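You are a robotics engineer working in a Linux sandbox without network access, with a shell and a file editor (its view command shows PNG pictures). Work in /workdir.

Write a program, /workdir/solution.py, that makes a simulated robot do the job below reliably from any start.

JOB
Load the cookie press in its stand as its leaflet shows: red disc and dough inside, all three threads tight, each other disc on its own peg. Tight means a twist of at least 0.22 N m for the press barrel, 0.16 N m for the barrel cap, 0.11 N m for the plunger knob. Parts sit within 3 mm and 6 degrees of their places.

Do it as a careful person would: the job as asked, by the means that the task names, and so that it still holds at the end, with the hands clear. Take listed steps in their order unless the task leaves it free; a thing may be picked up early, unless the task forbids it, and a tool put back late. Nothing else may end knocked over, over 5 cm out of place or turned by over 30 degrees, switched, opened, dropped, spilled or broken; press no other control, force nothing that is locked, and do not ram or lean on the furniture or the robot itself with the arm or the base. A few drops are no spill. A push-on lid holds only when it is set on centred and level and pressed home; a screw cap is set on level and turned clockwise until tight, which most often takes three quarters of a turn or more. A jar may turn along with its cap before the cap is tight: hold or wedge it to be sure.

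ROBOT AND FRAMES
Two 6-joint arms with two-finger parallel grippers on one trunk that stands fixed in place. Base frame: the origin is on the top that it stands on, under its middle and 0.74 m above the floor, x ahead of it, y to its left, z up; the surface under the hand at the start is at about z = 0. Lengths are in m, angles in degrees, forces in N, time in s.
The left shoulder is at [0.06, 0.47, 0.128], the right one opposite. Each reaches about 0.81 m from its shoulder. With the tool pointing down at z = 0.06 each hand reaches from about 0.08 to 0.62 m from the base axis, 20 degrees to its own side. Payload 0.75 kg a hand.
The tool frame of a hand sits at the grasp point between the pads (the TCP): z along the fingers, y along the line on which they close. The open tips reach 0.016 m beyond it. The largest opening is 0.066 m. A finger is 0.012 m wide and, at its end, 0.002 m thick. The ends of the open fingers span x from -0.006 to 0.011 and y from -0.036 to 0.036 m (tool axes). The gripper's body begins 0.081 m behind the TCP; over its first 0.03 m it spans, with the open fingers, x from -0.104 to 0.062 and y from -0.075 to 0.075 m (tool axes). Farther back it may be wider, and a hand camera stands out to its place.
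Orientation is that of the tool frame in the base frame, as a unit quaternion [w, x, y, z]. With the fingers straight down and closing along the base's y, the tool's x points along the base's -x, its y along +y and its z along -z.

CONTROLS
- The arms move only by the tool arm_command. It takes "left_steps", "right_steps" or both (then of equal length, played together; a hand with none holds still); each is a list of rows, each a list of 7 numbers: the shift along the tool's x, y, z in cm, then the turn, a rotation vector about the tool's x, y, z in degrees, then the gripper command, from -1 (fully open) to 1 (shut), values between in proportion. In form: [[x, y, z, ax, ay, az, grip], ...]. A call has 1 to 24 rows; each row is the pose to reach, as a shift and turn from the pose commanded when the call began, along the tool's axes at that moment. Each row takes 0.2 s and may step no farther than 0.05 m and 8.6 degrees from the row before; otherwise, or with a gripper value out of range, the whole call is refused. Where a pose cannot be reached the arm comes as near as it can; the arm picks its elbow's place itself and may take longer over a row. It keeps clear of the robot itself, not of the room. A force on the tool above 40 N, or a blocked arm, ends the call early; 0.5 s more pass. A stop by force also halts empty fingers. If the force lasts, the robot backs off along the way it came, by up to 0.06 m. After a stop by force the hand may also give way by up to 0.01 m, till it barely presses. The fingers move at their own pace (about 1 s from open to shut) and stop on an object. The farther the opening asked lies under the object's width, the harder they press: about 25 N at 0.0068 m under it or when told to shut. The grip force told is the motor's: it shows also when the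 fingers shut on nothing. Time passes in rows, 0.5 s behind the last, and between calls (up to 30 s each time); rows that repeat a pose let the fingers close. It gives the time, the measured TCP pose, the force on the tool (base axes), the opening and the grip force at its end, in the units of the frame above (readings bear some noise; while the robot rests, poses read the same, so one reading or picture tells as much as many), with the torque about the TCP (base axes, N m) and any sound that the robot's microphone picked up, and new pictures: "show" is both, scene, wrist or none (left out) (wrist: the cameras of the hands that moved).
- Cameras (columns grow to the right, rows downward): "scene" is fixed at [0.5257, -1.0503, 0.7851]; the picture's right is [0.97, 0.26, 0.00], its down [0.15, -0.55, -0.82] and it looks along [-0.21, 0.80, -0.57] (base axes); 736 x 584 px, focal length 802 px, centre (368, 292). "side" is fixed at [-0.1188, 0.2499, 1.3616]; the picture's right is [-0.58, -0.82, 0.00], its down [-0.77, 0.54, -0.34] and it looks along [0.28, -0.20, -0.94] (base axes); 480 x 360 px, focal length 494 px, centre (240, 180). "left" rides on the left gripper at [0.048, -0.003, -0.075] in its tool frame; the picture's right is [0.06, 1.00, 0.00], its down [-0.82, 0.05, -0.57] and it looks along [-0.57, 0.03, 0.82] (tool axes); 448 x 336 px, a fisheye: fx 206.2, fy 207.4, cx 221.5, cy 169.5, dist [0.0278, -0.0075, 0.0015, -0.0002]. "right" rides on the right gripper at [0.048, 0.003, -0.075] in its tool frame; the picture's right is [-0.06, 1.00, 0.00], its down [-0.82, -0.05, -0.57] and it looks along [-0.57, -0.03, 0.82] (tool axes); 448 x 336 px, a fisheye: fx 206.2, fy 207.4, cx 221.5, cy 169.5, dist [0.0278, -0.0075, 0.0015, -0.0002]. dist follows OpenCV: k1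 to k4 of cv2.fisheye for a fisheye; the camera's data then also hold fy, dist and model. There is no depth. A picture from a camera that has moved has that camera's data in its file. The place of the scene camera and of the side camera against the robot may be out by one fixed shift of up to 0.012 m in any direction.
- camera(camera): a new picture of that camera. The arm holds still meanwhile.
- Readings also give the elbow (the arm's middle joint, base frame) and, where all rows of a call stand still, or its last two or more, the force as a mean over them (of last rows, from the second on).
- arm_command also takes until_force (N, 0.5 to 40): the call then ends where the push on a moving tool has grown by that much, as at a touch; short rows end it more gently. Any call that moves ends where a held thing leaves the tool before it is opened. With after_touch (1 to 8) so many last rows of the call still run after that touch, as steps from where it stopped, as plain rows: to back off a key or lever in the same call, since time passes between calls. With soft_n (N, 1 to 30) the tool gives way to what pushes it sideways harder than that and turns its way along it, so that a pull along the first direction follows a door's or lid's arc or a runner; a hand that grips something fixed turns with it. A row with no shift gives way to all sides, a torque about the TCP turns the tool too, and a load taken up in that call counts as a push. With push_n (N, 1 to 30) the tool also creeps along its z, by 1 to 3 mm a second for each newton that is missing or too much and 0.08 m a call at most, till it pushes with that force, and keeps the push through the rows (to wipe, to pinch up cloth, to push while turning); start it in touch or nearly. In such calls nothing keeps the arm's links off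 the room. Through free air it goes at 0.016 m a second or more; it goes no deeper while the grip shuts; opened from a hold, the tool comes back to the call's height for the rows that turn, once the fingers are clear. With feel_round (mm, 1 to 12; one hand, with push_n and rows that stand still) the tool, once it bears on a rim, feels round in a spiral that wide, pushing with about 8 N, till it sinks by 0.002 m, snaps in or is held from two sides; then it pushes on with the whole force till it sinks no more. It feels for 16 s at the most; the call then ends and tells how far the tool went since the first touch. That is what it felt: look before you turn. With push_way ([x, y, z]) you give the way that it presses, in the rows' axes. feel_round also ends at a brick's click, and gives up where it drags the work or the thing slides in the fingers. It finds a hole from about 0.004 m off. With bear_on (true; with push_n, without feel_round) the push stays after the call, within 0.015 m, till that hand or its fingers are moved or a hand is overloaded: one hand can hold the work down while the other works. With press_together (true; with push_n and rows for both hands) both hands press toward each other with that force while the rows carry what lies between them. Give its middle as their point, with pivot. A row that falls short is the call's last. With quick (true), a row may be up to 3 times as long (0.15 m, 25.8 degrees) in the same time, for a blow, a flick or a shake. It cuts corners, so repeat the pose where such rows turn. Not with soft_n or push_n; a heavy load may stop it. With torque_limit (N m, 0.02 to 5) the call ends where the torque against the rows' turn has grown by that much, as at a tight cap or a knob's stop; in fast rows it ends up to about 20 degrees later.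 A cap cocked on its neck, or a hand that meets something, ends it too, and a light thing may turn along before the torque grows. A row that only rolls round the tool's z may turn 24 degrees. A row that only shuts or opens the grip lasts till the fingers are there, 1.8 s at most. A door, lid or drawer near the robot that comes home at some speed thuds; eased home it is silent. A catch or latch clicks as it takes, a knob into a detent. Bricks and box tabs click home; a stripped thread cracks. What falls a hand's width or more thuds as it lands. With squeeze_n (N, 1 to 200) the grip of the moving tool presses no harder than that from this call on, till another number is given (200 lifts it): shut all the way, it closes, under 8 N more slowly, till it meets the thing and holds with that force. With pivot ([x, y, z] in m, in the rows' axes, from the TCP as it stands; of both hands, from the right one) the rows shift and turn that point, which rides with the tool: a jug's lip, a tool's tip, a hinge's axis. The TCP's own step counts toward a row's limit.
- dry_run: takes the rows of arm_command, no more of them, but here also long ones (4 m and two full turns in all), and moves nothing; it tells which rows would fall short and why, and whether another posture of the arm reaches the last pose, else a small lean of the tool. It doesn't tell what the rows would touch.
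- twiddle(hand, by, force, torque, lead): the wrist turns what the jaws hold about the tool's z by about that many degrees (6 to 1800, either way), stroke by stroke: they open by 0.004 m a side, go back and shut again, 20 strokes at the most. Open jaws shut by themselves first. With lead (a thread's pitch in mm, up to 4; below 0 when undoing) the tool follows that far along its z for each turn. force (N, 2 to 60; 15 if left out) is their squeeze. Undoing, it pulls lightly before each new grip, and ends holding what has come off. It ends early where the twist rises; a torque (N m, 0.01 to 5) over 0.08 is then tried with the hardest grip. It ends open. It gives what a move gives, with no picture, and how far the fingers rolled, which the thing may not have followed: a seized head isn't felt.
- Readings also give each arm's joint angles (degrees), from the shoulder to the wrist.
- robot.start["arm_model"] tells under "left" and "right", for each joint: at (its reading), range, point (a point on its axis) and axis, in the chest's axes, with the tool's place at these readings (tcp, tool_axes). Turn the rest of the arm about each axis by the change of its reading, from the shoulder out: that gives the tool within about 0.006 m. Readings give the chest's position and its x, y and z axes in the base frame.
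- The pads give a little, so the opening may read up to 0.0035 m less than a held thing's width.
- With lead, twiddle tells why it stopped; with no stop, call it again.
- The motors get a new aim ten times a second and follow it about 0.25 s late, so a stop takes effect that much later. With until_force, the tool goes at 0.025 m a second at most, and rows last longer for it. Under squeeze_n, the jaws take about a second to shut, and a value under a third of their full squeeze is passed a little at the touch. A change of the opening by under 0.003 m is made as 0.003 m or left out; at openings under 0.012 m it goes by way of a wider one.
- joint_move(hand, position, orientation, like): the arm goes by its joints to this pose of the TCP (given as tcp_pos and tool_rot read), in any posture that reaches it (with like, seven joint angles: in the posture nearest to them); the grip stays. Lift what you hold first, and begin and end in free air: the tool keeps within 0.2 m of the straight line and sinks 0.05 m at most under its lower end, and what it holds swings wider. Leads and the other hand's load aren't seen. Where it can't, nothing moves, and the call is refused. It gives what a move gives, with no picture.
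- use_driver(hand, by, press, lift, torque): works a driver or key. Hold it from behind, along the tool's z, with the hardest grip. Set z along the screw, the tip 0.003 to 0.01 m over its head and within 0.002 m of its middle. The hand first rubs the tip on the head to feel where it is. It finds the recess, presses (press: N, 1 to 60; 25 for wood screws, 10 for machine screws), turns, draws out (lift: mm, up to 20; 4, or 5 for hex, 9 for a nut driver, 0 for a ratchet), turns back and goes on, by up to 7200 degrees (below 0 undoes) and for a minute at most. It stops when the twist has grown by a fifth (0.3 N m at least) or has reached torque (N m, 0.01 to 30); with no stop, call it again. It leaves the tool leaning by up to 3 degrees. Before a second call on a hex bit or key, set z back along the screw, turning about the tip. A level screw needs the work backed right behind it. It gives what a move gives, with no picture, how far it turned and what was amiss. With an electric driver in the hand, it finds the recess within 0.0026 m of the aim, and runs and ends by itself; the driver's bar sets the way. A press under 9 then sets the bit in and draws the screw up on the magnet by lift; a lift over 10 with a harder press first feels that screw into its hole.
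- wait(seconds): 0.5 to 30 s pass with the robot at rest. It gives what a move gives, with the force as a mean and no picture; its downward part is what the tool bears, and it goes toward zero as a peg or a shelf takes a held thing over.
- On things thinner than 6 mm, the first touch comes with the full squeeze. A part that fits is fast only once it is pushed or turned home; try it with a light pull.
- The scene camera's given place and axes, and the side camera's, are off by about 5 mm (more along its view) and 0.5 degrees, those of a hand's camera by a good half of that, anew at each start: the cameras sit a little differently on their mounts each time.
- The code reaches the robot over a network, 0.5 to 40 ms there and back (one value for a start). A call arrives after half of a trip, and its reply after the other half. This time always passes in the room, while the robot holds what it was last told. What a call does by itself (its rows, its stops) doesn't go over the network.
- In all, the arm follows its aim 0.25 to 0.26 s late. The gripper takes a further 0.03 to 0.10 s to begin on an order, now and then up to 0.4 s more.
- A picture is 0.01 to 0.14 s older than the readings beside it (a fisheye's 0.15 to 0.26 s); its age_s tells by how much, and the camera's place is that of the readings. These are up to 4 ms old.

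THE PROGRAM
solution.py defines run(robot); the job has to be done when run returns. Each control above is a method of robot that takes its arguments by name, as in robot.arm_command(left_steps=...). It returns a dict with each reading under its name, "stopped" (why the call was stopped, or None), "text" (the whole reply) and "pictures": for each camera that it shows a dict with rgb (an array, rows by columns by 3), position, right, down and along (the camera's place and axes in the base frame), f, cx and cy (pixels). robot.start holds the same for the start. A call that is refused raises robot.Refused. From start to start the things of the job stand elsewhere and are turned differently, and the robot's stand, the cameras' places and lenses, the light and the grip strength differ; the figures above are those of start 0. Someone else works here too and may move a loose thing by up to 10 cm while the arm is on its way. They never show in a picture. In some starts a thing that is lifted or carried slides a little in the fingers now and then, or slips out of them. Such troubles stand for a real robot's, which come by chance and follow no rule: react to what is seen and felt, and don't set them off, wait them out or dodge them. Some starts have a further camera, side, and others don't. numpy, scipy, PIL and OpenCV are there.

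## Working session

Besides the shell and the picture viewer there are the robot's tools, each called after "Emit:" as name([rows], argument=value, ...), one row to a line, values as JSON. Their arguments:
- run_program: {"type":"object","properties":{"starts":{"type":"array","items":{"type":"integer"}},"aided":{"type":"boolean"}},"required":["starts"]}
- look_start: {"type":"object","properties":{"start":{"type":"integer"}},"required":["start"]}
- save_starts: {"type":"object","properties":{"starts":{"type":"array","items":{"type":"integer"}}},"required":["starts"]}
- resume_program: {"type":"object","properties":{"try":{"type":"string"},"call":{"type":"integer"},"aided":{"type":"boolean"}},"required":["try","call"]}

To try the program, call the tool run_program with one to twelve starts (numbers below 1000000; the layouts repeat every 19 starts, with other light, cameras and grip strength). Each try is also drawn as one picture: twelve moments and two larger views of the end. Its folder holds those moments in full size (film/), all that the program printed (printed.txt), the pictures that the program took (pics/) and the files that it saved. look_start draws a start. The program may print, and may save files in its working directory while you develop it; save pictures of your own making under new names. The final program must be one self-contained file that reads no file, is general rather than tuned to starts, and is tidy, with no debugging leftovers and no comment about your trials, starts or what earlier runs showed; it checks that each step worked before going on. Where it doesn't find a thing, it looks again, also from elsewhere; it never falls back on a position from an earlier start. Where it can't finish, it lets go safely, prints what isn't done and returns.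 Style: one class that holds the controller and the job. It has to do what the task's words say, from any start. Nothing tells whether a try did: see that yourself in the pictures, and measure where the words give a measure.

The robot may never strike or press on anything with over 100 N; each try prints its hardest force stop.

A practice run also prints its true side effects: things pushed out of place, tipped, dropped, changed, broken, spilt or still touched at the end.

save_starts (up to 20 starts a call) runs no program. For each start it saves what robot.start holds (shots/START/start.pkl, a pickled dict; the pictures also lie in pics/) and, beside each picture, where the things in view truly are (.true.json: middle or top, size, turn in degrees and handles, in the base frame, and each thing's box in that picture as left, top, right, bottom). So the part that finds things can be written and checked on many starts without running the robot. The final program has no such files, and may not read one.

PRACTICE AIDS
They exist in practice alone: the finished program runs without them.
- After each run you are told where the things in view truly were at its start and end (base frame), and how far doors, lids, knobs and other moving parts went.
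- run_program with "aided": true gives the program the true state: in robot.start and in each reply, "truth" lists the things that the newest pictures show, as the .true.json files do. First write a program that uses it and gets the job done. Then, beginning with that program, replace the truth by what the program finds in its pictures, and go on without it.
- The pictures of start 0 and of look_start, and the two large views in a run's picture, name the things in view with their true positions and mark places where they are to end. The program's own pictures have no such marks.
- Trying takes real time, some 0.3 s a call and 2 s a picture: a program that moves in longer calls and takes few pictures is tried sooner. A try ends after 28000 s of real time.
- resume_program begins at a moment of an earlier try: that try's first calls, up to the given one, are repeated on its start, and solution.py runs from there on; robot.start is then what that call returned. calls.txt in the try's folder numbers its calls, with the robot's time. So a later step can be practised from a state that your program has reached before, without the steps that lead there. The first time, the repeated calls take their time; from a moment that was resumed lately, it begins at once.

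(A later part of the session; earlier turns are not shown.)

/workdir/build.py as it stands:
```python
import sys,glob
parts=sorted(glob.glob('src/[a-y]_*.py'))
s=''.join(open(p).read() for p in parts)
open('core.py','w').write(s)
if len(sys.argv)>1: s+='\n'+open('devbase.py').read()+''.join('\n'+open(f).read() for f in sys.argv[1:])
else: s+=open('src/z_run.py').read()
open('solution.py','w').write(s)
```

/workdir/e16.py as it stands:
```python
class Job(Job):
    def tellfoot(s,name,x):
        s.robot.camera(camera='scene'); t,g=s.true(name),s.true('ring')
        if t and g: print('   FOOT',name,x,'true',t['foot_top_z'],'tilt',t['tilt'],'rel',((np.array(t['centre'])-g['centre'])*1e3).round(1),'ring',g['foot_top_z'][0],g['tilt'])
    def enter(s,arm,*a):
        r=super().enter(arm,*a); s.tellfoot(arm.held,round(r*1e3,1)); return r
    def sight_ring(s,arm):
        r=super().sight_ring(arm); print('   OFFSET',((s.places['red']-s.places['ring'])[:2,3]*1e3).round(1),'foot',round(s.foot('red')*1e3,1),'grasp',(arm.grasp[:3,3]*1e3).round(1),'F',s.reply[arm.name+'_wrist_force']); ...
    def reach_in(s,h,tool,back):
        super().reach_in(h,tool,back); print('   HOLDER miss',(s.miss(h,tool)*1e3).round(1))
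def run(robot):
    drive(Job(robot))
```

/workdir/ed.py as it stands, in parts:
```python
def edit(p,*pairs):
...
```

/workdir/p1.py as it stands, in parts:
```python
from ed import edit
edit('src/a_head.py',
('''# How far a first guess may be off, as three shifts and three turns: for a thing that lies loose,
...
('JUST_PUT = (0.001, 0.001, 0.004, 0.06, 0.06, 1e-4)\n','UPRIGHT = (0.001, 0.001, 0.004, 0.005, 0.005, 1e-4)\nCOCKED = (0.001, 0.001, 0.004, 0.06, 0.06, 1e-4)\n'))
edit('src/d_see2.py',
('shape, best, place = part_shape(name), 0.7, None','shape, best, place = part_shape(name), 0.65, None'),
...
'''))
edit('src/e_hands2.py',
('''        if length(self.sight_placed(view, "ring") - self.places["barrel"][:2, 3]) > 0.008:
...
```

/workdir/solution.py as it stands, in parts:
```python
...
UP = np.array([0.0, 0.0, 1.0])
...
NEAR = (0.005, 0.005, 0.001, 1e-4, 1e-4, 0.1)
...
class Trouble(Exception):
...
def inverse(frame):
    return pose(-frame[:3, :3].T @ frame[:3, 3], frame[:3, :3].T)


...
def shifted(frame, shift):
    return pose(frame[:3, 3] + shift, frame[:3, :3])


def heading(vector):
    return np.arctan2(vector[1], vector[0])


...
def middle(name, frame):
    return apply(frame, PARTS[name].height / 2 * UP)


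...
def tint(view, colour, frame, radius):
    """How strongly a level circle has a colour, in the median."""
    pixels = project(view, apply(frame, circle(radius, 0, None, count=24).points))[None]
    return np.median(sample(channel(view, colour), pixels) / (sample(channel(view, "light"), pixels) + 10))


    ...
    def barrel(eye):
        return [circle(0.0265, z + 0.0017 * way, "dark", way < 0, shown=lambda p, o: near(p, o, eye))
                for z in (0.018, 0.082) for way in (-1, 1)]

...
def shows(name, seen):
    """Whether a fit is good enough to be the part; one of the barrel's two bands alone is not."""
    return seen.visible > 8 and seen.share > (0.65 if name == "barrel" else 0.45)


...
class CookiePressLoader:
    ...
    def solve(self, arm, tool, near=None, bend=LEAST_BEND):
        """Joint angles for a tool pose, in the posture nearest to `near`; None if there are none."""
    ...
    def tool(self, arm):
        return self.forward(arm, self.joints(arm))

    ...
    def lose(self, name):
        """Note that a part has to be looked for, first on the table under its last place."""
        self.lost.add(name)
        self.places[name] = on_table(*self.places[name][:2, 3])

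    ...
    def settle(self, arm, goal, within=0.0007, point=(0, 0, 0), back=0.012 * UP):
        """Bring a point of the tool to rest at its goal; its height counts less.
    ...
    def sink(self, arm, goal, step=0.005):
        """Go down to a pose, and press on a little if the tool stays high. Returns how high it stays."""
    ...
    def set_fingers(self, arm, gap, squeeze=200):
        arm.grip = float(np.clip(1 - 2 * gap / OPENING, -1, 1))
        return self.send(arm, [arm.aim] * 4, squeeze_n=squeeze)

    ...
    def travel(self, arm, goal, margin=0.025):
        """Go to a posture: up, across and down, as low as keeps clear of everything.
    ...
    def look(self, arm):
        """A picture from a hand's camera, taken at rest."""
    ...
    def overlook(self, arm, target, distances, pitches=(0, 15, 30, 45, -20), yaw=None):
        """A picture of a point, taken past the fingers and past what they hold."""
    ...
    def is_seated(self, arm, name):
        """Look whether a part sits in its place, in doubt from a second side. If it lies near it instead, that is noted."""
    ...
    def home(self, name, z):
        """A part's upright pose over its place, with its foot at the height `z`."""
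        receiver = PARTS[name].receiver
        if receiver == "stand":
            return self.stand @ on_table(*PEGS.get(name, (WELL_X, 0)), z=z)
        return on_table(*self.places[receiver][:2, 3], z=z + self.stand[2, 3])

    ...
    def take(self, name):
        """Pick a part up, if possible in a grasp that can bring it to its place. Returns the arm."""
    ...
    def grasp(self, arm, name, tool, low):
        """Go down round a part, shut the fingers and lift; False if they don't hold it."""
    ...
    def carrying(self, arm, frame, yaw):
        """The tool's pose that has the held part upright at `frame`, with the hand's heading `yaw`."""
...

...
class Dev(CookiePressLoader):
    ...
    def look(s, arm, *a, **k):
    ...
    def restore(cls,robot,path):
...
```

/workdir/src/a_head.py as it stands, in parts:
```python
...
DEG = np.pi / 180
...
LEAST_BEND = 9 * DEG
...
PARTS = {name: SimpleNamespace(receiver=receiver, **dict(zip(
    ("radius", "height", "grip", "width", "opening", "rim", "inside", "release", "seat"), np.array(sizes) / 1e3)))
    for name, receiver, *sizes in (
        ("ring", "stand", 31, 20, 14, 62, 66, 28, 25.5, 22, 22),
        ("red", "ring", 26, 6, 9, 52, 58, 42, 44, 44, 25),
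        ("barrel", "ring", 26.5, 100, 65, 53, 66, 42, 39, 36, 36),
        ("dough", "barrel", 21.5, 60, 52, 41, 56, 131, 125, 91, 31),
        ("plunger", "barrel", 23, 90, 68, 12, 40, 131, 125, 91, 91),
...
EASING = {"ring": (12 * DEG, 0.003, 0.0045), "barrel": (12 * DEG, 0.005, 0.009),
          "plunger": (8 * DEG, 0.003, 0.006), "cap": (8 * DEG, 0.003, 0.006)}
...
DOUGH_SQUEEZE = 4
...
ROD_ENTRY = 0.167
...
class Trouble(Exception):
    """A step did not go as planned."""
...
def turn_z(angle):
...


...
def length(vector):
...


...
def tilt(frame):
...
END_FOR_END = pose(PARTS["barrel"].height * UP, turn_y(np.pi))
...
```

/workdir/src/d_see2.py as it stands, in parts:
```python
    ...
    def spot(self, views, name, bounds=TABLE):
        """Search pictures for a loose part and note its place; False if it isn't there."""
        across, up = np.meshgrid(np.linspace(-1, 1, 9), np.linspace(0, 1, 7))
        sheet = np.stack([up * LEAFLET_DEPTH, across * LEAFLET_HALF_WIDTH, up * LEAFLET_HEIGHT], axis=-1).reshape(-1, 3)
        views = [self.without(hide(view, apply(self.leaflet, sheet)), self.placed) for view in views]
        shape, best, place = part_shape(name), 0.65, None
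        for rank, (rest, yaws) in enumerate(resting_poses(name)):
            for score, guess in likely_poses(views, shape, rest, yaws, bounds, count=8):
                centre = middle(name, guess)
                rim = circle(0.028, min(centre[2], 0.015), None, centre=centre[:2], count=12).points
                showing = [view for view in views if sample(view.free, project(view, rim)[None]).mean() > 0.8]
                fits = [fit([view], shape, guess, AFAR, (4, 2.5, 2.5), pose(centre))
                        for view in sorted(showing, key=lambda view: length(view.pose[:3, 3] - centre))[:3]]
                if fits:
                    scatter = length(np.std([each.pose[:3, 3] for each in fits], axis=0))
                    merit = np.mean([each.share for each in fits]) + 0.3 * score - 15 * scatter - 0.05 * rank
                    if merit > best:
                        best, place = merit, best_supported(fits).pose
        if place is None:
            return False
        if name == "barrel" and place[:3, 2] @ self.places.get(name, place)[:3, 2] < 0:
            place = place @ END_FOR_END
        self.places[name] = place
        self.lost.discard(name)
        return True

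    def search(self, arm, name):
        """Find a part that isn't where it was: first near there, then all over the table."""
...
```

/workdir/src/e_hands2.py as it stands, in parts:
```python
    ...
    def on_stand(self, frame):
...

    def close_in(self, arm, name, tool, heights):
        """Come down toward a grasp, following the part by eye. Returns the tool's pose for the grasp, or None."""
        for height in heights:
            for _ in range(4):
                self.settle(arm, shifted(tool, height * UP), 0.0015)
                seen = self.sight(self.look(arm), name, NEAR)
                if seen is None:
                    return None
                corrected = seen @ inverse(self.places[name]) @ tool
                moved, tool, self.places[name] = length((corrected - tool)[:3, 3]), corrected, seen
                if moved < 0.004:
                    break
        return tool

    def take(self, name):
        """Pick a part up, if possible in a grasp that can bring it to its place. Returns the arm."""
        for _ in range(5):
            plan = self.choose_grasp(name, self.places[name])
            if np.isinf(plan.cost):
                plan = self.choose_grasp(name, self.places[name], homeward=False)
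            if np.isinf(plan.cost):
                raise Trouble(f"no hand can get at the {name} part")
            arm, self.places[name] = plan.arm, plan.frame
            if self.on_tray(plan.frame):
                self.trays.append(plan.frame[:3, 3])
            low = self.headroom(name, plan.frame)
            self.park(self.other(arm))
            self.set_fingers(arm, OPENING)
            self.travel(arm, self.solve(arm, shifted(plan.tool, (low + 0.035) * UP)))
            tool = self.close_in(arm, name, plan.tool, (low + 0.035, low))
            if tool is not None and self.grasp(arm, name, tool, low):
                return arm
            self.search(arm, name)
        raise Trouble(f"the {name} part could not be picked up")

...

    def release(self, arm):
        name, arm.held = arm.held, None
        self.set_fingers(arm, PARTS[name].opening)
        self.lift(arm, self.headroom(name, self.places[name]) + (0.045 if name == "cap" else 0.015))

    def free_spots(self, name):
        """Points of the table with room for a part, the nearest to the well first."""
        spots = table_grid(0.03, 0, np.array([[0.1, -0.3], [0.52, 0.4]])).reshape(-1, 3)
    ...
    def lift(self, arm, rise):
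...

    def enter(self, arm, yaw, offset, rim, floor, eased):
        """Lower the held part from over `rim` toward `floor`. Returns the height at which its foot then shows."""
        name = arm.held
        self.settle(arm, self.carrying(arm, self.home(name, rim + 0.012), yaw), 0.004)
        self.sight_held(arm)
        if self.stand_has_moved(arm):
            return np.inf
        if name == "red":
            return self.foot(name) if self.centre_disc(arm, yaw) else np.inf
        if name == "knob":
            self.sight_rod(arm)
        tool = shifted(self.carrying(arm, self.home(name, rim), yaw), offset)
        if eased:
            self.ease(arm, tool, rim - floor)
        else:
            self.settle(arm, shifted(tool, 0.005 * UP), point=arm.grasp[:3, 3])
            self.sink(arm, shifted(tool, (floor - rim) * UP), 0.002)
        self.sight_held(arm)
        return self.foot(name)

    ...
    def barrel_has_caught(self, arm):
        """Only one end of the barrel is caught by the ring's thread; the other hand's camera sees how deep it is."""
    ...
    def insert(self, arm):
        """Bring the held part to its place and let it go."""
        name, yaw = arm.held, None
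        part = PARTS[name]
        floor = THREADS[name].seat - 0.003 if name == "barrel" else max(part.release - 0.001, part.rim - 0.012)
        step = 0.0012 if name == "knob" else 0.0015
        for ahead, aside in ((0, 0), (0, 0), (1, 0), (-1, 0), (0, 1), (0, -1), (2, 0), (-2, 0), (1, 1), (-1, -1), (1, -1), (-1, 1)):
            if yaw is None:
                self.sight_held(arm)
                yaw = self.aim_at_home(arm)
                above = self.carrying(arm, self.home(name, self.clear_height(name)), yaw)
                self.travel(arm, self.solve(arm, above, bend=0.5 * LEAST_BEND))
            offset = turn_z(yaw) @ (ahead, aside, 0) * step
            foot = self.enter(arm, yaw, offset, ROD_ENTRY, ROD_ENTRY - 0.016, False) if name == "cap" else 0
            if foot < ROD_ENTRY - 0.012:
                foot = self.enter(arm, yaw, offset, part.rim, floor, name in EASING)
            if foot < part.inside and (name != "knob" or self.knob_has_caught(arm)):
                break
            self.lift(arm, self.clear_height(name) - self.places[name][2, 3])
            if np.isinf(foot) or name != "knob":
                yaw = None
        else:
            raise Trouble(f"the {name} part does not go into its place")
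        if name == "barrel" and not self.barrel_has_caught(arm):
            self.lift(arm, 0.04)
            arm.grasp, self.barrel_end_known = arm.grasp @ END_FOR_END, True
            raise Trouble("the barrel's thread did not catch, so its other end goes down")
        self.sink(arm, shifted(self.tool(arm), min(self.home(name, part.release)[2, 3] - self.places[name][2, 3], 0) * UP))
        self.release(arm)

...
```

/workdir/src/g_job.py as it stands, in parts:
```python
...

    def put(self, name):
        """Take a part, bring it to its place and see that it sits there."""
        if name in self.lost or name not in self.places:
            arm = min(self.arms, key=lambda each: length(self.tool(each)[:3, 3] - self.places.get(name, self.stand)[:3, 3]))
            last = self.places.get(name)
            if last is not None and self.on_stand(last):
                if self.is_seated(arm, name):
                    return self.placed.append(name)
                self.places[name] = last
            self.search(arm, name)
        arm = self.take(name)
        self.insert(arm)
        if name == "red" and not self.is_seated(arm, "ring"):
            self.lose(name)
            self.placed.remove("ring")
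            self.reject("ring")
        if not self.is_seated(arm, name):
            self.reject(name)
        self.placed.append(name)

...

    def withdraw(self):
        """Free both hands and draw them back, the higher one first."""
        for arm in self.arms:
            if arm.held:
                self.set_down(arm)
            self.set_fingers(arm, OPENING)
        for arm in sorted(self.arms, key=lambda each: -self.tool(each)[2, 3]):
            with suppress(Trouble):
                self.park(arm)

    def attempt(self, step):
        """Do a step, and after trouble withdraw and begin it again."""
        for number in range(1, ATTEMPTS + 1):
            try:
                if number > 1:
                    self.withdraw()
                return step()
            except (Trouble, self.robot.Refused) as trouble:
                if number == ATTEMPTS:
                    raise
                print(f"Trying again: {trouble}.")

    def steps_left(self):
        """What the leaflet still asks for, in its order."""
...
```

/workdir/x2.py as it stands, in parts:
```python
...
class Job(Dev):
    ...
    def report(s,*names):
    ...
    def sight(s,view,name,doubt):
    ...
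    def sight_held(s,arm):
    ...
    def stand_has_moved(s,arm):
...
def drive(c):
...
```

```bash
cd /workdir && cp -r src src_bak_076 && cat ed.py && python3 - <<'E'
from ed import edit
edit('src/a_head.py',('("dough", "barrel", 21.5, 60, 52, 41, 56, 131, 125, 91, 31)','("dough", "barrel", 21.5, 60, 52, 41, 56, 131, 125, 96, 31)'))
edit('src/e_hands2.py',
('''    def release(self, arm):
        name, arm.held = arm.held, None
        self.set_fingers(arm, PARTS[name].opening)
''','''    def release(self, arm):
        """Let go and rise. Fingers that cannot open are wedged in something, and close a little so as not to lift it."""
        name, arm.held = arm.held, None
        self.set_fingers(arm, PARTS[name].opening)
        if arm.gap < PARTS[name].opening - 0.005:
            self.set_fingers(arm, arm.gap - 0.004, DOUGH_SQUEEZE)
'''),
('''    def enter(self, arm, yaw, offset, rim, floor, eased):
        """Lower the held part from over `rim` toward `floor`. Returns the height at which its foot then shows."""
''','''    def enter(self, arm, yaw, offset, rim, floor, wary):
        """Lower the held part from over `rim` toward `floor`. Returns the height at which its foot then shows.

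        If `wary`, it first makes sure that the stand is still there.
        """
'''),
('''        if self.stand_has_moved(arm):
            return np.inf
''','''        if wary and self.stand_has_moved(arm):
            return np.inf
'''),
('''        if eased:
            self.ease''','''        if name in EASING and rim == PARTS[name].rim:
            self.ease'''),
('''        name, yaw = arm.held, None
        part = PARTS[name]
        floor''','''        name, yaw, stand = arm.held, None, None
        part = PARTS[name]
        floor'''),
('''                self.travel(arm, self.solve(arm, above, bend=0.5 * LEAST_BEND))
            offset = turn_z(yaw) @ (ahead, aside, 0) * step
            foot = self.enter(arm, yaw, offset, ROD_ENTRY, ROD_ENTRY - 0.016, False) if name == "cap" else 0
            if foot < ROD_ENTRY - 0.012:
                foot = self.enter(arm, yaw, offset, part.rim, floor, name in EASING)
''','''                self.travel(arm, self.solve(arm, above, bend=0.5 * LEAST_BEND))
            wary, stand = stand is None or length((self.stand - stand)[:2, 3]) > 0.005, self.stand
            offset = turn_z(yaw) @ (ahead, aside, 0) * step
            foot = self.enter(arm, yaw, offset, ROD_ENTRY, ROD_ENTRY - 0.016, wary) if name == "cap" else 0
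            if foot < ROD_ENTRY - 0.012:
                foot = self.enter(arm, yaw, offset, part.rim, floor, wary)
'''),
('''        if name == "barrel" and not self.barrel_has_caught(arm):
            self.lift(arm, 0.04)
            arm.grasp, self.barrel_end_known = arm.grasp @ END_FOR_END, True
            raise Trouble("the barrel's thread did not catch, so its other end goes down")
''','''        if name == "barrel" and name not in self.tight:
            caught, self.barrel_end_known = self.barrel_has_caught(arm), True
            if not caught:
                self.lift(arm, 0.04)
                arm.grasp = arm.grasp @ END_FOR_END
                raise Trouble("the barrel's thread did not catch, so its other end goes down")
'''))
edit('src/g_job.py',
('''            arm = min(self.arms, key=lambda each: length(self.tool(each)[:3, 3] - self.places.get(name, self.stand)[:3, 3]))
            last = self.places.get(name)
''','''            arm, last = self.nearest_arm(self.places.get(name, self.stand)), self.places.get(name)
'''),
('''    def put(self, name):''','''    def nearest_arm(self, frame):
        return min(self.arms, key=lambda arm: length((self.tool(arm) - frame)[:3, 3]))

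    def put(self, name):'''),
('''    def attempt(self, step):
        """Do a step, and after trouble withdraw and begin it again."""
''','''    def review(self):
        """Look whether the press stands cocked on the well's edge; then it has to be put in again, by its barrel."""
        if "barrel" in self.tight and "barrel" in self.placed:
            if not self.is_seated(self.nearest_arm(self.stand), "barrel") and tilt(self.places["barrel"]) > 5 * DEG:
                self.placed.remove("barrel")

    def attempt(self, step):
        """Do a step; after trouble of any kind, withdraw and begin it again."""
'''),
('''                    self.withdraw()
                return step()
            except (Trouble, self.robot.Refused) as trouble:
''','''                    self.withdraw()
                    self.review()
                return step()
            except Exception as trouble:
'''),
('''        except (Trouble, self.robot.Refused) as trouble:
            print(f"Giving up''','''        except Exception as trouble:
            print(f"Giving up'''))
E
cat >> e16.py <<'E'
class Job(Job):
    def advance(s):
        try: super().advance()
        except (Trouble,s.robot.Refused): raise
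        except Exception: traceback.print_exc(file=sys.stdout,chain=False); raise
    def review(s):
        super().review(); print('   REVIEW',s.placed)
E
cat e15.py; cat > e18.py <<'E'
def run(robot):
    c=Job.restore(robot,'/workdir/runs/076_start66/ck_dough.pkl')
    c.barrel_end_known=True
    def lp():
        while c.steps_left()[0][1]!='cap': c.attempt(c.advance)
    c.load_press=lp
    drive(c)
E
python3 build.py x2.py e16.py e18.py && python3 -m py_compile solution.py
```

```text
def edit(p,*pairs):
    p='/workdir/'+p; s=open(p).read()
    for a,b in pairs:
        if isinstance(a,tuple):
            i=s.index(a[0]); j=s.index(a[1],i) if a[1] else len(s); s=s[:i]+b+s[j:]
        else:
            assert a in s,(p,a); s=s.replace(a,b)
    open(p,'w').write(s)
def state(c,tag,arm):
    c.robot.camera(camera='scene'); t,g=c.true('red'),c.true('ring'); T=c.tool(arm)
    print(tag,'tip z',round(apply(T,(0,0,.016))[2]*1e3,1),'F',c.reply[arm.name+'_wrist_force'],'red rel',((np.array(t['centre'])-g['centre'])*1e3).round(),'tilt',t['tilt'],'yaw',t['yaw'],'ring',g['foot_top_z'][0],g['tilt'],g['yaw'],flush=True)
    return t['tilt']<4 and t['centre'][2]<.031
def run(robot):
    c=Job.restore(robot,CK)
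    c.set_fingers(c.arms[1],OPENING)
    arm=min(c.arms,key=lambda a:length(c.tool(a)[:3,3]-c.places['ring'][:3,3]))
    view=c.view_stand(arm,np.array([WELL_X,0,.04]),(0,15,30,45)); c.sight_placed(view,'ring')
    for gap,twist,start in PLAN:
        frame=c.home('red',.030)
        for lean in(0,15,30,45):
            st=c.stance(arm,frame,grasp_frame(0.006,lean*DEG),.04,['ring','red'],gap)
            if np.isfinite(st.cost): break
        c.set_fingers(arm,gap*1e0)
        tool=about(frame[:3,3],start*DEG*UP)@st.tool
        c.travel(arm,c.solve(arm,shifted(tool,.04*UP)))
        c.settle(arm,shifted(tool,.025*UP),.001)
        c.glide(arm,tool,.003,free=False)
        if state(c,f'lean {lean} gap {gap} start {start} pressed',arm): break
        if twist:
            path=[c.solve(arm,about(frame[:3,3],a*DEG*UP)@tool,c.joints(arm),bend=0) for a in np.r_[np.linspace(0,twist,8),np.linspace(twist,-twist,14),np.linspace(-twist,0,8)]]
            c.follow(arm,[q for q in path if q is not None],free=False)
            if state(c,f'   twisted {twist}',arm): break
        c.glide(arm,shifted(tool,.04*UP),.01,free=False)
        if state(c,'   lifted',arm): break
```

Emit:
resume_program(try="076_start66", call=478, aided=true)

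```text
start 66: the program ran to its end; ended at 1097 s after 377 calls; force stops 0; side effects: none; picture: runs/077_start66/film.png
truly, at the start (base frame, m): press stand middle [0.308, -0.083, 0.028], turned -95.0 degrees; nose ring middle [0.163, -0.12, 0.01], turned -177.0 degrees; blue disc middle [0.246, -0.367, 0.016], turned -79.0 degrees; red disc middle [0.319, -0.353, 0.016], turned -79.0 degrees; green disc middle [0.391, -0.338, 0.016], turned -79.0 degrees; yellow disc middle [0.464, -0.324, 0.016], turned -79.0 degrees; chilled dough log middle [0.394, 0.237, 0.034], turned -84.0 degrees; press plunger middle [0.496, 0.046, 0.045], turned -8.0 degrees; press barrel middle [0.126, 0.003, 0.026], turned 122.0 degrees; barrel cap middle [0.531, 0.239, 0.009], turned -85.0 degrees; plunger knob middle [0.44, -0.025, 0.016], turned -101.0 degrees; ribbed drainer middle [0.355, -0.345, 0.007], turned -79.0 degrees; white saucer middle [0.394, 0.237, 0.007], turned -84.0 degrees; press leaflet middle [0.634, -0.03, 0.133], turned -90.0 degrees; cake pillar middle [0.357, -0.58, 0.05], turned -90.0 degrees; sugar bee middle [0.305, -0.58, 0.038], turned 0.0 degrees
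truly, at the end (base frame, m): press stand middle [0.308, -0.086, 0.028], turned -95.0 degrees; nose ring middle [0.187, 0.04, 0.031], turned -102.0 degrees; blue disc middle [0.246, -0.367, 0.016], turned -79.0 degrees; red disc middle [0.191, 0.039, 0.032], turned 137.0 degrees; green disc middle [0.391, -0.338, 0.016], turned -79.0 degrees; yellow disc middle [0.464, -0.324, 0.016], turned -79.0 degrees; chilled dough log middle [0.16, 0.049, 0.027], turned -111.0 degrees; press plunger middle [0.309, 0.087, 0.045], turned -17.0 degrees; press barrel middle [0.14, 0.054, 0.029], turned -124.0 degrees; barrel cap middle [0.531, 0.239, 0.009], turned -85.0 degrees; plunger knob middle [0.44, -0.025, 0.016], turned -101.0 degrees; sugar bee middle [0.253, -0.58, 0.038], turned 0.0 degrees; sugar bee middle [0.305, -0.58, 0.038], turned 0.0 degrees; cake pillar middle [0.357, -0.58, 0.05], turned -90.0 degrees; ribbed drainer middle [0.355, -0.345, 0.007], turned -79.0 degrees; sugar bee middle [0.253, -0.635, 0.038], turned 0.0 degrees
Trying again: the barrel part is not in its place.
Trying again: the barrel part is not in its place.
Trying again: the barrel part is not in its place.
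Trying again: the barrel part is not in its place.
Trying again: the barrel part is not in its place.
Trying again: the barrel part is not in its place.
Trying again: the barrel part is not in its place.
Giving up: the barrel part is not in its place.
Not done: put the plunger part, put the cap part, screw the cap part, put the knob part, screw the knob part, put the blue part, put the green part, p
  TRUTH ring [ -47.  -131.5] z-13 t93 y-102 | red [ -46.3 -127.4] z5 t93 y137 | barrel [ -56.8 -179.6] z-4 t93 y-124 | dough [ -53.6 -159.2] z-4 t93 y-111
real 523 calls 855 t 1097.3
```

```bash
cd /workdir && cut -c1-220 runs/077_start66/log.txt | head -60
```

```text
 plan plunger 0.63 left lean 15
   [485] sight plunger 0.93/84 0.93/84 err [ 4.5 -1.8 -0.2] tilt 0.0
   [488] sight plunger 0.88/92 0.88/92 err [ 5.  -2.  -0.8] tilt 0.0
   [494] held plunger 0.88/92 0.87/82 change [ 1.2  0.9 -3. ] 0.6 err [ 3.5 -0.8  1.8] foot 75.8 tilt 1.0 0 F [-3.7, 3.2, -1.5]
   [499] stand True 0.93/44 0.93/44 err [ 2.5 -0.4 -0.2] -0.0
   [499] sight barrel 0.17/54 0.17/54 err None tilt None
Trying again: the barrel part is not in its place.
   [515] stand True 0.96/64 0.96/64 err [ 4.2 -0.7 -0.1] 0.2
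   [515] seated? barrel False 0.08/68[ 1.  -1.1 -2.1]t0.1 0.09/66[-0.  -0.3 -1.9]t1.7
   [520] stand True 0.86/99 0.87/99 err [ 4.  -0.8  0.3] 0.3
   [520] seated? barrel False 0.10/67[-0.4 -0.2 -4.1]t0.0 0.14/67[-0.1 -0.  -1.3]t2.2
   REVIEW ['ring', 'red', 'barrel', 'dough']
 plan plunger 0.46 left lean 15
   [527] sight plunger 0.99/88 0.99/88 err [ 4.4 -2.3 -0.9] tilt 0.0
   [530] sight plunger 0.98/84 0.98/84 err [ 4.2 -2.4 -1.3] tilt 0.0
   [533] sight plunger 0.91/91 0.91/91 err [ 4.3 -2.2 -0.9] tilt 0.0
   [539] held plunger 0.91/91 0.87/81 change [ 1.5  1.  -2.7] 0.9 err [ 3.5 -0.6  2.4] foot 72.4 tilt 0.8 0 F [0.1, -0.5, -2.6]
   [544] stand True 0.92/69 0.92/69 err [ 2.4 -0.3  0. ] -0.2
   [544] sight barrel 0.19/54 0.06/52 err None tilt None
Trying again: the barrel part is not in its place.
   [560] stand True 0.97/62 0.97/62 err [ 4.3 -0.6 -0.1] 0.2
   [560] seated? barrel False 0.05/66[ 0.2 -0.  -0.3]t0.0 0.06/62[ 0.1 -0.3 -2.3]t5.2
   [565] stand True 0.84/99 0.84/99 err [ 3.8 -1.   0.3] 0.3
   [565] seated? barrel False 0.14/67[-0.1 -0.2 -2.5]t0.0 0.14/68[0.1 0.4 0.8]t6.3
   REVIEW ['ring', 'red', 'barrel', 'dough']
 plan plunger 0.46 left lean 15
   [573] sight plunger 0.99/86 0.99/86 err [ 3.9 -1.5 -1. ] tilt 0.0
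   [576] sight plunger 0.99/84 0.99/84 err [ 3.6 -1.4 -1.1] tilt 0.0
   [579] sight plunger 0.91/92 0.91/92 err [ 4.  -1.3 -0.4] tilt 0.0
   [588] held plunger 0.38/50 0.41/97 change [ 1.6  0.6 -2.8] 1.1 err [ 3.3 -0.9  1.6] foot 70.6 tilt 1.0 0 F [-0.8, 0.0, -2.2]
   [593] stand True 0.90/46 0.90/46 err [ 2.6 -0.4 -0.1] -0.0
   [593] sight barrel 0.16/53 0.20/52 err None tilt None
Trying again: the barrel part is not in its place.
   [609] stand True 0.96/64 0.96/64 err [ 4.4 -0.9 -0.2] 0.2
   [609] seated? barrel False 0.07/66[-0.7 -0.  -3.4]t0.1 0.09/66[ 0.1 -0.1 -1. ]t2.3
   [614] stand True 0.86/102 0.86/102 err [ 3.9 -0.6  0.4] 0.2
   [614] seated? barrel False 0.11/68[-0.1  0.8  2.6]t0.1 0.12/68[ 0.   0.2 -0.4]t5.8
   REVIEW ['ring', 'red', 'barrel', 'dough']
 plan plunger 0.46 left lean 15
   [621] sight plunger 0.99/88 0.99/88 err [ 4.5 -1.9 -0.8] tilt 0.0
   [624] sight plunger 0.99/83 0.99/83 err [ 4.5 -1.9 -1.4] tilt 0.0
   [627] sight plunger 0.88/92 0.89/92 err [ 4.6 -1.7 -0.8] tilt 0.0
   [635] held plunger 0.89/92 0.86/85 change [ 1.5  0.6 -2.9] 0.8 err [ 3.2 -0.3  1.9] foot 72.9 tilt 0.9 0 F [-0.5, -1.0, -1.7]
   [640] stand True 0.89/46 0.89/46 err [ 2.6 -0.6 -0.2] -0.1
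   [640] sight barrel 0.21/54 0.21/54 err None tilt None
Trying again: the barrel part is not in its place.
   [656] stand True 0.97/64 0.97/64 err [ 4.2 -0.7 -0.1] 0.2
   [656] seated? barrel False 0.09/66[-0.4 -0.2 -4.6]t0.1 0.08/66[-0.2 -0.  -1.2]t2.4
   [661] stand True 0.83/102 0.84/101 err [ 4.  -0.8  0.5] 0.3
   [661] seated? barrel False 0.13/68[-0.4  0.2 -3.6]t0.1 0.11/68[-0.1  0.1 -0.3]t6.5
   REVIEW ['ring', 'red', 'barrel', 'dough']
 plan plunger 0.46 left lean 15
   [668] sight plunger 0.94/88 0.94/88 err [ 4.3 -2.  -1. ] tilt 0.0
   [672] sight plunger 0.96/83 0.96/83 err [ 4.  -1.9 -1.2] tilt 0.0
   [675] sight plunger 0.90/91 0.90/91 err [ 4.5 -1.7 -0.4] tilt 0.0
   [683] held plunger 0.90/91 0.90/83 change [ 1.9  0.8 -2.8] 1.1 err [ 3.5 -0.1  2. ] foot 73.1 tilt 1.1 0 F [0.6, -0.9, -2.7]
   [688] stand True 0.88/46 0.88/46 err [ 2.7 -0.5 -0.1] 0.1
   [688] sight barrel 0.19/54 0.18/55 err None tilt None
Trying again: the barrel part is not in its place.
   [704] stand True 0.97/63 0.97/63 err [ 4.4 -0.9 -0.1] 0.3
```

View /workdir/runs/077_start66/film.png

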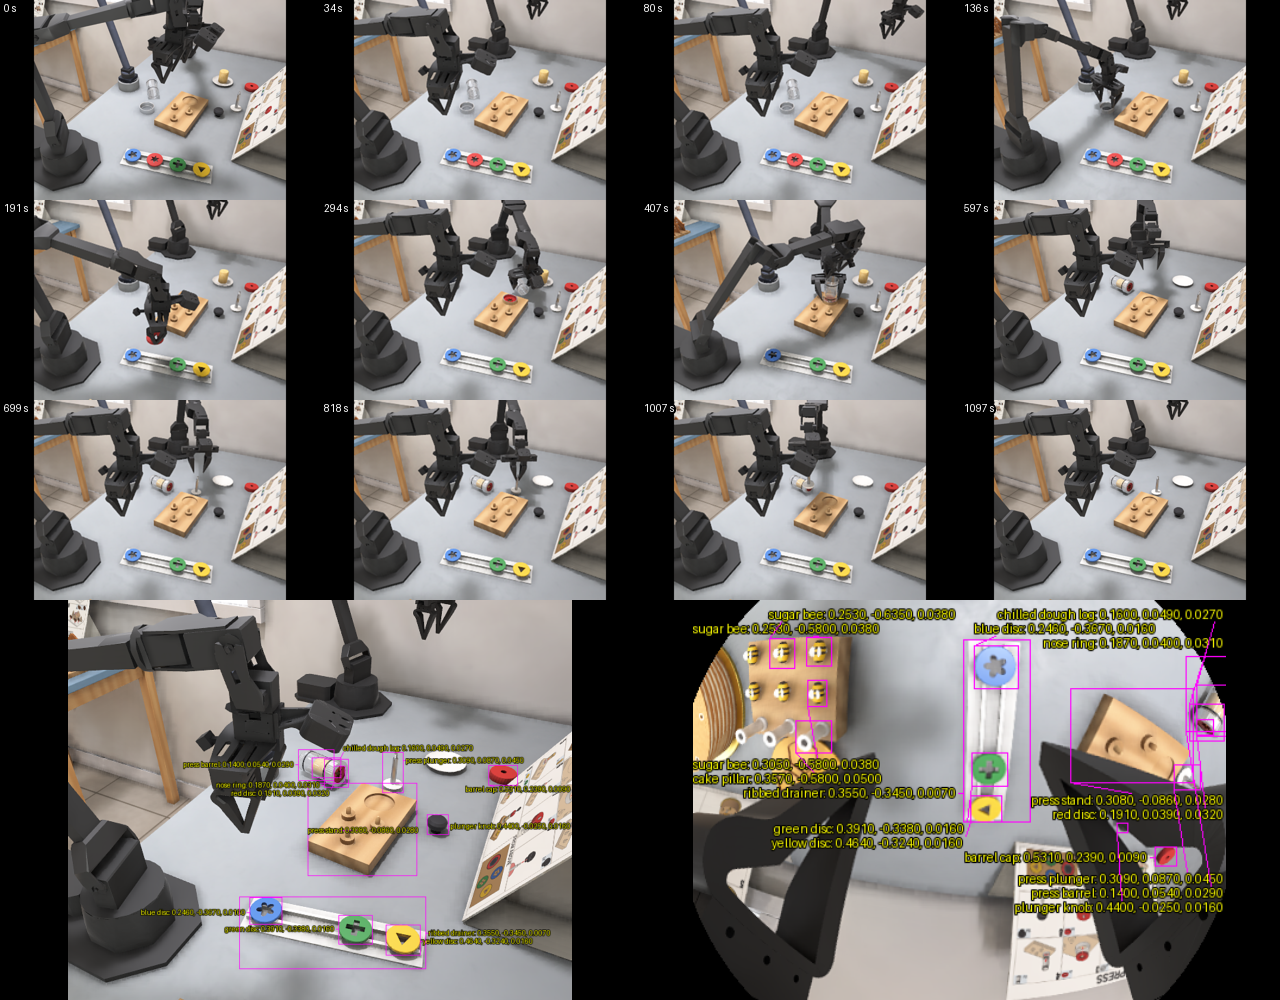

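```bash
cd /workdir && grep -h "checkpoint" runs/076_start68/log.txt | head -8 && cat > e18.py <<'E'
def run(robot):
    c=Job.restore(robot,'/workdir/runs/076_start68/ck_dough.pkl')
    c.barrel_end_known=True
    def lp():
        c.placed.remove('barrel'); arm=c.take('barrel'); c.sight_held(arm)
        yaw=heading(c.tool(arm)[:3,1])-np.pi/2
        side=turn_z(yaw)@(0,0.005,0)
        c.settle(arm,shifted(c.carrying(arm,c.home('barrel',0.045),yaw),side),0.001,point=arm.grasp[:3,3])
        c.sink(arm,shifted(c.carrying(arm,c.home('barrel',0.037),yaw),side),0.002)
        c.release(arm); c.placed.append('barrel'); c.places['barrel']=c.home('barrel',0.031); c.withdraw(); c.report()
        while c.steps_left()[0][1]!='cap': c.attempt(c.advance)
    c.load_press=lp
    drive(c)
E
python3 build.py x2.py e16.py e18.py && python3 -m py_compile solution.py
```

```text
== checkpoint cal call 73 t=73.7
== checkpoint survey call 117 t=109.1
== checkpoint ring call 164 t=184.0
== checkpoint red call 210 t=233.3
== checkpoint barrel call 318 t=380.8
== checkpoint barrel_tight call 446 t=554.3
== checkpoint dough call 494 t=614.7
== checkpoint plunger call 540 t=670.0
```

Emit:
resume_program(try="076_start68", call=494, aided=true)

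```text
start 68: the program ran to its end; ended at 797 s after 170 calls; force stops 0; side effects: none; picture: runs/078_start68/film.png
truly, at the start (base frame, m): press stand middle [0.291, -0.025, 0.028], turned -90.0 degrees; nose ring middle [0.11, 0.094, 0.01], turned 129.0 degrees; blue disc middle [0.331, -0.27, 0.016], turned -86.0 degrees; red disc middle [0.405, -0.265, 0.016], turned -86.0 degrees; green disc middle [0.479, -0.259, 0.016], turned -86.0 degrees; yellow disc middle [0.553, -0.254, 0.016], turned -86.0 degrees; chilled dough log middle [0.177, 0.259, 0.034], turned -91.0 degrees; press plunger middle [0.417, 0.217, 0.045], turned -175.0 degrees; press barrel middle [0.58, 0.308, 0.026], turned -4.0 degrees; barrel cap middle [0.446, 0.101, 0.009], turned -70.0 degrees; plunger knob middle [0.443, -0.114, 0.016], turned 74.0 degrees; ribbed drainer middle [0.442, -0.262, 0.007], turned -86.0 degrees; white saucer middle [0.177, 0.259, 0.007], turned -91.0 degrees; press leaflet middle [0.626, 0.012, 0.133], turned -92.0 degrees; cake pillar middle [0.357, -0.53, 0.05], turned -90.0 degrees; sugar bee middle [0.305, -0.53, 0.038], turned 0.0 degrees
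truly, at the end (base frame, m): press stand middle [0.293, -0.028, 0.028], turned -90.0 degrees; nose ring middle [0.293, 0.039, 0.032], turned 137.0 degrees; blue disc middle [0.331, -0.27, 0.016], turned -86.0 degrees; red disc middle [0.295, 0.04, 0.028], turned -67.0 degrees; green disc middle [0.479, -0.259, 0.016], turned -86.0 degrees; yellow disc middle [0.553, -0.254, 0.016], turned -86.0 degrees; chilled dough log middle [0.293, 0.038, 0.061], turned -88.0 degrees; press plunger middle [0.417, 0.217, 0.045], turned -175.0 degrees; press barrel middle [0.293, 0.039, 0.081], turned -59.0 degrees; barrel cap middle [0.446, 0.101, 0.009], turned -70.0 degrees; plunger knob middle [0.443, -0.114, 0.016], turned 74.0 degrees; sugar bee middle [0.253, -0.53, 0.038], turned 0.0 degrees; sugar bee middle [0.305, -0.53, 0.038], turned 0.0 degrees; cake pillar middle [0.357, -0.53, 0.05], turned -90.0 degrees; sugar bee middle [0.253, -0.585, 0.038], turned 0.0 degrees; sugar bee middle [0.305, -0.585, 0.038], turned 0.0 degrees
Giving up: the barrel part is not to be seen.
Not done: put the barrel part, put the plunger part, put the cap part, screw the cap part, put the knob part, screw the knob part, put the blue part, 
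  TRUTH ring [1. 0.] z22 t0 y137 | red [0. 2.] z25 t0 y-67 | dough [2. 0.] z31 t0 y-88
real 213 calls 664 t 796.9
```

```bash
cd /workdir && cut -c1-220 runs/078_start68/log.txt | head -40; cat e18.py; git status 2>/dev/null | head -3
```

```text
 plan barrel 0.15 left lean 75
   [502] sight barrel 0.00/0 0.00/0 err None tilt None
 plan barrel 4.03 right lean -75
   [517] sight barrel 0.03/80 0.21/80 err None tilt None
 survey missing ['barrel'] ring:3 red:2 barrel:107 dough:4 plunger:4 cap:3 knob:3 blue:6 green:5 yellow:6
 survey missing ['barrel'] ring:3 red:2 barrel:107 dough:4 plunger:3 cap:3 knob:3 blue:5 green:4 yellow:4
 survey missing ['barrel'] ring:3 red:2 barrel:107 dough:4 plunger:5 cap:3 knob:4 blue:2 green:6 yellow:5
Giving up: the barrel part is not to be seen.
Not done: put the barrel part, put the plunger part, put the cap part, screw the cap part, put the knob part, screw the knob part, put the blue part, put the green part, put the yellow part.
  TRUTH ring [1. 0.] z22 t0 y137 | red [0. 2.] z25 t0 y-67 | dough [2. 0.] z31 t0 y-88
def run(robot):
    c=Job.restore(robot,'/workdir/runs/076_start68/ck_dough.pkl')
    c.barrel_end_known=True
    def lp():
        c.placed.remove('barrel'); arm=c.take('barrel'); c.sight_held(arm)
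        yaw=heading(c.tool(arm)[:3,1])-np.pi/2
        side=turn_z(yaw)@(0,0.005,0)
        c.settle(arm,shifted(c.carrying(arm,c.home('barrel',0.045),yaw),side),0.001,point=arm.grasp[:3,3])
        c.sink(arm,shifted(c.carrying(arm,c.home('barrel',0.037),yaw),side),0.002)
        c.release(arm); c.placed.append('barrel'); c.places['barrel']=c.home('barrel',0.031); c.withdraw(); c.report()
        while c.steps_left()[0][1]!='cap': c.attempt(c.advance)
    c.load_press=lp
    drive(c)
```

View /workdir/runs/078_start68/film.png

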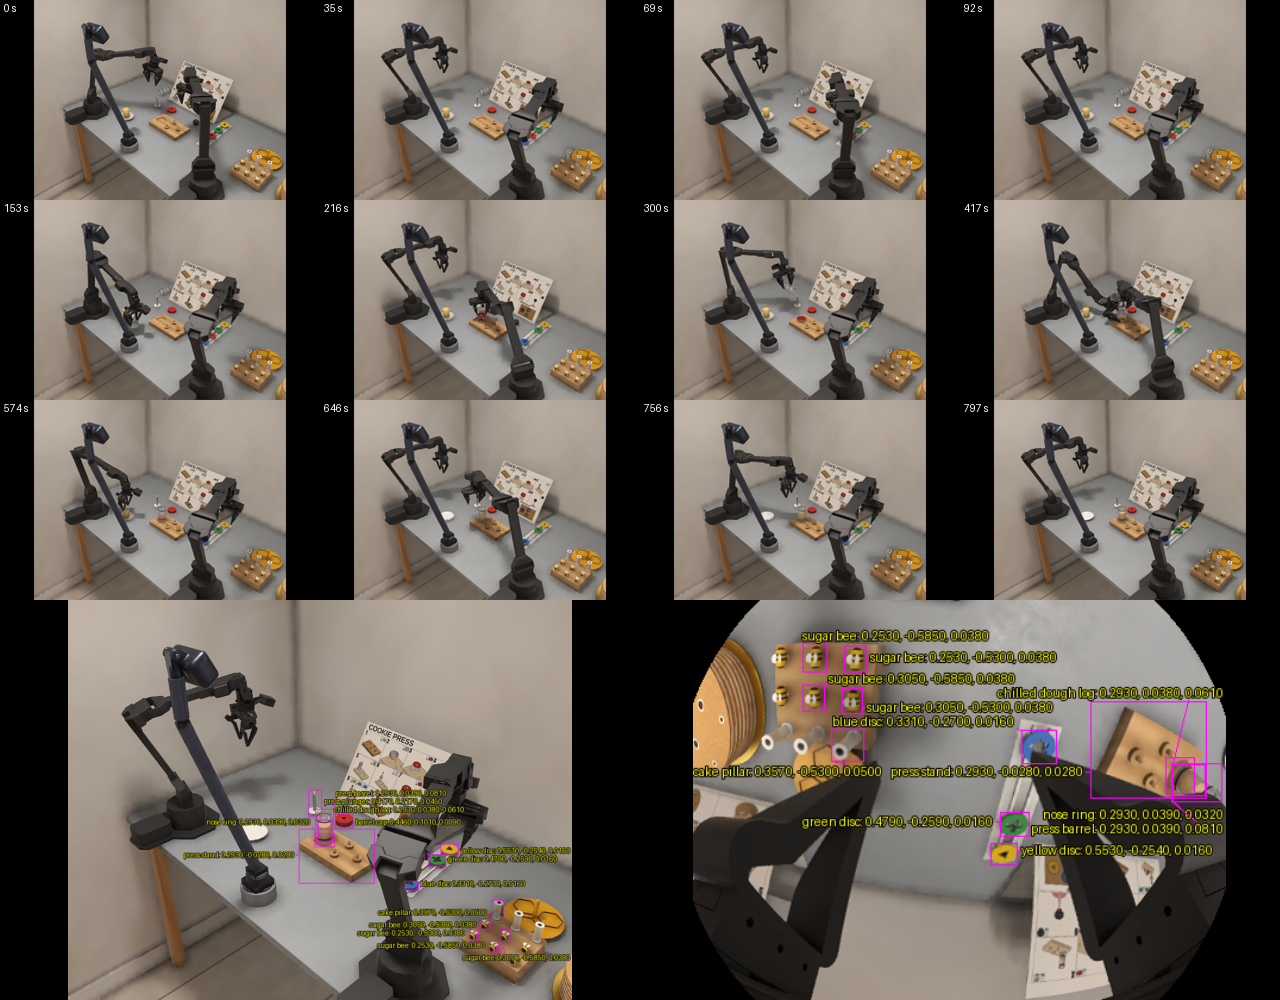

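```bash
cd /workdir && python3 - <<'E'
from ed import edit
edit('src/e_hands2.py',
(('    def close_in(self','    def take(self'),'''    def retarget(self, view, name, tool):
        """A grasp's tool pose, moved to where a picture shows the part; None if it doesn't show it."""
        seen = self.sight(view, name, NEAR)
        if seen is None:
            return None
        tool, self.places[name] = seen @ inverse(self.places[name]) @ tool, seen
        return tool

    def close_in(self, arm, name, tool, low):
        """Come down to `low` over a grasp, following the part by eye. Returns the grasp's tool pose, or None.

        A level hand doesn't see what is under it, so it looks at an upright barrel beforehand.
        """
        heights = low + 0.035, low
        if name == "barrel" and tilt(self.places[name]) < 45 * DEG:
            view = self.overlook(arm, middle(name, self.places[name]), (0.17, 0.2, 0.24), (30, 15, 45, 0))
            if (tool := self.retarget(view, name, tool)) is None:
                return None
            heights = ()
        self.travel(arm, self.solve(arm, shifted(tool, (low + 0.035) * UP)))
        for height in heights:
            for _ in range(4):
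                self.settle(arm, shifted(tool, height * UP), 0.0015)
                before, tool = tool, self.retarget(self.look(arm), name, tool)
                if tool is None:
                    return None
                if length((tool - before)[:3, 3]) < 0.004:
                    break
        return tool

'''),
('''            self.travel(arm, self.solve(arm, shifted(plan.tool, (low + 0.035) * UP)))
            tool = self.close_in(arm, name, plan.tool, (low + 0.035, low))
            if tool is not None and self.grasp(arm, name, tool, low):
                return arm
''','''            tool = self.close_in(arm, name, plan.tool, low)
            if tool is not None and self.grasp(arm, name, tool, low):
                return arm
            if self.on_stand(plan.frame):
                self.lose(name)
                break
'''))
edit('src/d_see2.py',
('''        if name == "barrel" and place[:3, 2] @ self.places.get(name, place)[:3, 2] < 0:
            place = place @ END_FOR_END
''','''        if name == "barrel" and name in self.tight:
            place = max(place, place @ END_FOR_END, key=lambda end: max(tint(view, "red", end, 0.015) for view in views))
        elif name == "barrel" and place[:3, 2] @ self.places.get(name, place)[:3, 2] < 0:
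            place = place @ END_FOR_END
'''))
edit('src/g_job.py',
(('    def put(self, name):','    def withdraw(self):'),'''    def seen_aside(self, name):
        """Whether a part that isn't in its seat was seen close to it."""
        return not np.allclose(self.places[name][:2], self.home(name, 0)[:2])

    def find_again(self, name):
        """Look for a lost part, first in its seat if it was last over the stand. Returns whether it sits there."""
        arm, last = self.nearest_arm(self.places.get(name, self.stand)), self.places.get(name)
        if last is not None and self.on_stand(last):
            if (seated := self.is_seated(arm, name)) or self.seen_aside(name):
                self.lost.discard(name)
                return seated
            self.places[name] = last
        self.search(arm, name)
        return False

    def put(self, name):
        """Take a part, bring it to its place and see that it sits there."""
        if not ((name in self.lost or name not in self.places) and self.find_again(name)):
            arm = self.take(name)
            self.insert(arm)
            if name == "red" and not self.is_seated(arm, "ring"):
                self.lose(name)
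                self.reject("ring")
            if not self.is_seated(arm, name):
                self.reject(name)
        self.placed.append(name)

    def reject(self, name):
        """A part has to be put in again, and looked for first unless it was seen beside its seat."""
        if name in self.placed:
            self.placed.remove(name)
        if not self.seen_aside(name):
            self.lose(name)
        raise Trouble(f"the {name} part does not sit in its place")

'''),
(('    def review(self):','    def attempt(self'),'''    def review(self):
        """Look whether the open press has been tipped out of its well; then it is put in again, by its barrel."""
        if "barrel" in self.tight and "barrel" in self.placed and "cap" not in self.placed:
            if not self.is_seated(self.nearest_arm(self.stand), "barrel"):
                self.reject("barrel")

'''))
E
python3 build.py x2.py e16.py e18.py && python3 -m py_compile solution.py && sed -n '/def take/,/def grasp(/p' solution.py
```

```text
    def take(self, name):
        """Pick a part up, if possible in a grasp that can bring it to its place. Returns the arm."""
        for _ in range(5):
            plan = self.choose_grasp(name, self.places[name])
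            if np.isinf(plan.cost):
                plan = self.choose_grasp(name, self.places[name], homeward=False)
            if np.isinf(plan.cost):
                raise Trouble(f"no hand can get at the {name} part")
            arm, self.places[name] = plan.arm, plan.frame
            if self.on_tray(plan.frame):
                self.trays.append(plan.frame[:3, 3])
            low = self.headroom(name, plan.frame)
            self.park(self.other(arm))
            self.set_fingers(arm, OPENING)
            tool = self.close_in(arm, name, plan.tool, low)
            if tool is not None and self.grasp(arm, name, tool, low):
                return arm
            if self.on_stand(plan.frame):
                self.lose(name)
                break
            self.search(arm, name)
        raise Trouble(f"the {name} part could not be picked up")

    def grasp(self, arm, name, tool, low):
```

Emit:
resume_program(try="076_start68", call=494, aided=true)

```text
start 68: the program ran to its end; ended at 1583 s after 714 calls; force stops 0; side effects: none; picture: runs/079_start68/film.png
truly, at the start (base frame, m): press stand middle [0.291, -0.025, 0.028], turned -90.0 degrees; nose ring middle [0.11, 0.094, 0.01], turned 129.0 degrees; blue disc middle [0.331, -0.27, 0.016], turned -86.0 degrees; red disc middle [0.405, -0.265, 0.016], turned -86.0 degrees; green disc middle [0.479, -0.259, 0.016], turned -86.0 degrees; yellow disc middle [0.553, -0.254, 0.016], turned -86.0 degrees; chilled dough log middle [0.177, 0.259, 0.034], turned -91.0 degrees; press plunger middle [0.417, 0.217, 0.045], turned -175.0 degrees; press barrel middle [0.58, 0.308, 0.026], turned -4.0 degrees; barrel cap middle [0.446, 0.101, 0.009], turned -70.0 degrees; plunger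 knob middle [0.443, -0.114, 0.016], turned 74.0 degrees; ribbed drainer middle [0.442, -0.262, 0.007], turned -86.0 degrees; white saucer middle [0.177, 0.259, 0.007], turned -91.0 degrees; press leaflet middle [0.626, 0.012, 0.133], turned -92.0 degrees; cake pillar middle [0.357, -0.53, 0.05], turned -90.0 degrees; sugar bee middle [0.305, -0.53, 0.038], turned 0.0 degrees
truly, at the end (base frame, m): press stand middle [0.293, -0.032, 0.028], turned -90.0 degrees; nose ring middle [0.293, 0.035, 0.032], turned 129.0 degrees; blue disc middle [0.324, -0.043, 0.041], turned -145.0 degrees; red disc middle [0.295, 0.036, 0.028], turned -76.0 degrees; green disc middle [0.261, -0.043, 0.041], turned 86.0 degrees; yellow disc middle [0.553, -0.254, 0.016], turned -86.0 degrees; chilled dough log middle [0.292, 0.037, 0.061], turned -118.0 degrees; press plunger middle [0.293, 0.035, 0.136], turned -58.0 degrees; press barrel middle [0.293, 0.035, 0.081], turned -68.0 degrees; barrel cap middle [0.293, 0.035, 0.128], turned 84.0 degrees; plunger knob middle [0.293, 0.035, 0.185], turned -116.0 degrees; sugar bee middle [0.253, -0.53, 0.038], turned 0.0 degrees; sugar bee middle [0.305, -0.53, 0.038], turned 0.0 degrees; cake pillar middle [0.357, -0.53, 0.05], turned -90.0 degrees; sugar bee middle [0.253, -0.585, 0.038], turned 0.0 degrees; sugar bee middle [0.305, -0.585, 0.038], turned 0.0 degrees
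Trying again: the plunger part does not sit in its place.
Traceback (most recent call last):
Trying again: Can't get local object 'run.<locals>.lp'.
Traceback (most recent call last):
Trying again: Can't get local object 'run.<locals>.lp'.
Traceback (most recent call last):
Trying again: Can't get local object 'run.<locals>.lp'.
Traceback (most recent call last):
Trying again: Can't get local object 'run.<locals>.lp'.
Traceback (most recent call last):
Trying again: Can't get local object 'run.<locals>.lp'.
Traceback (most recent call last):
real 1840 calls 1208 t 1583.4
```

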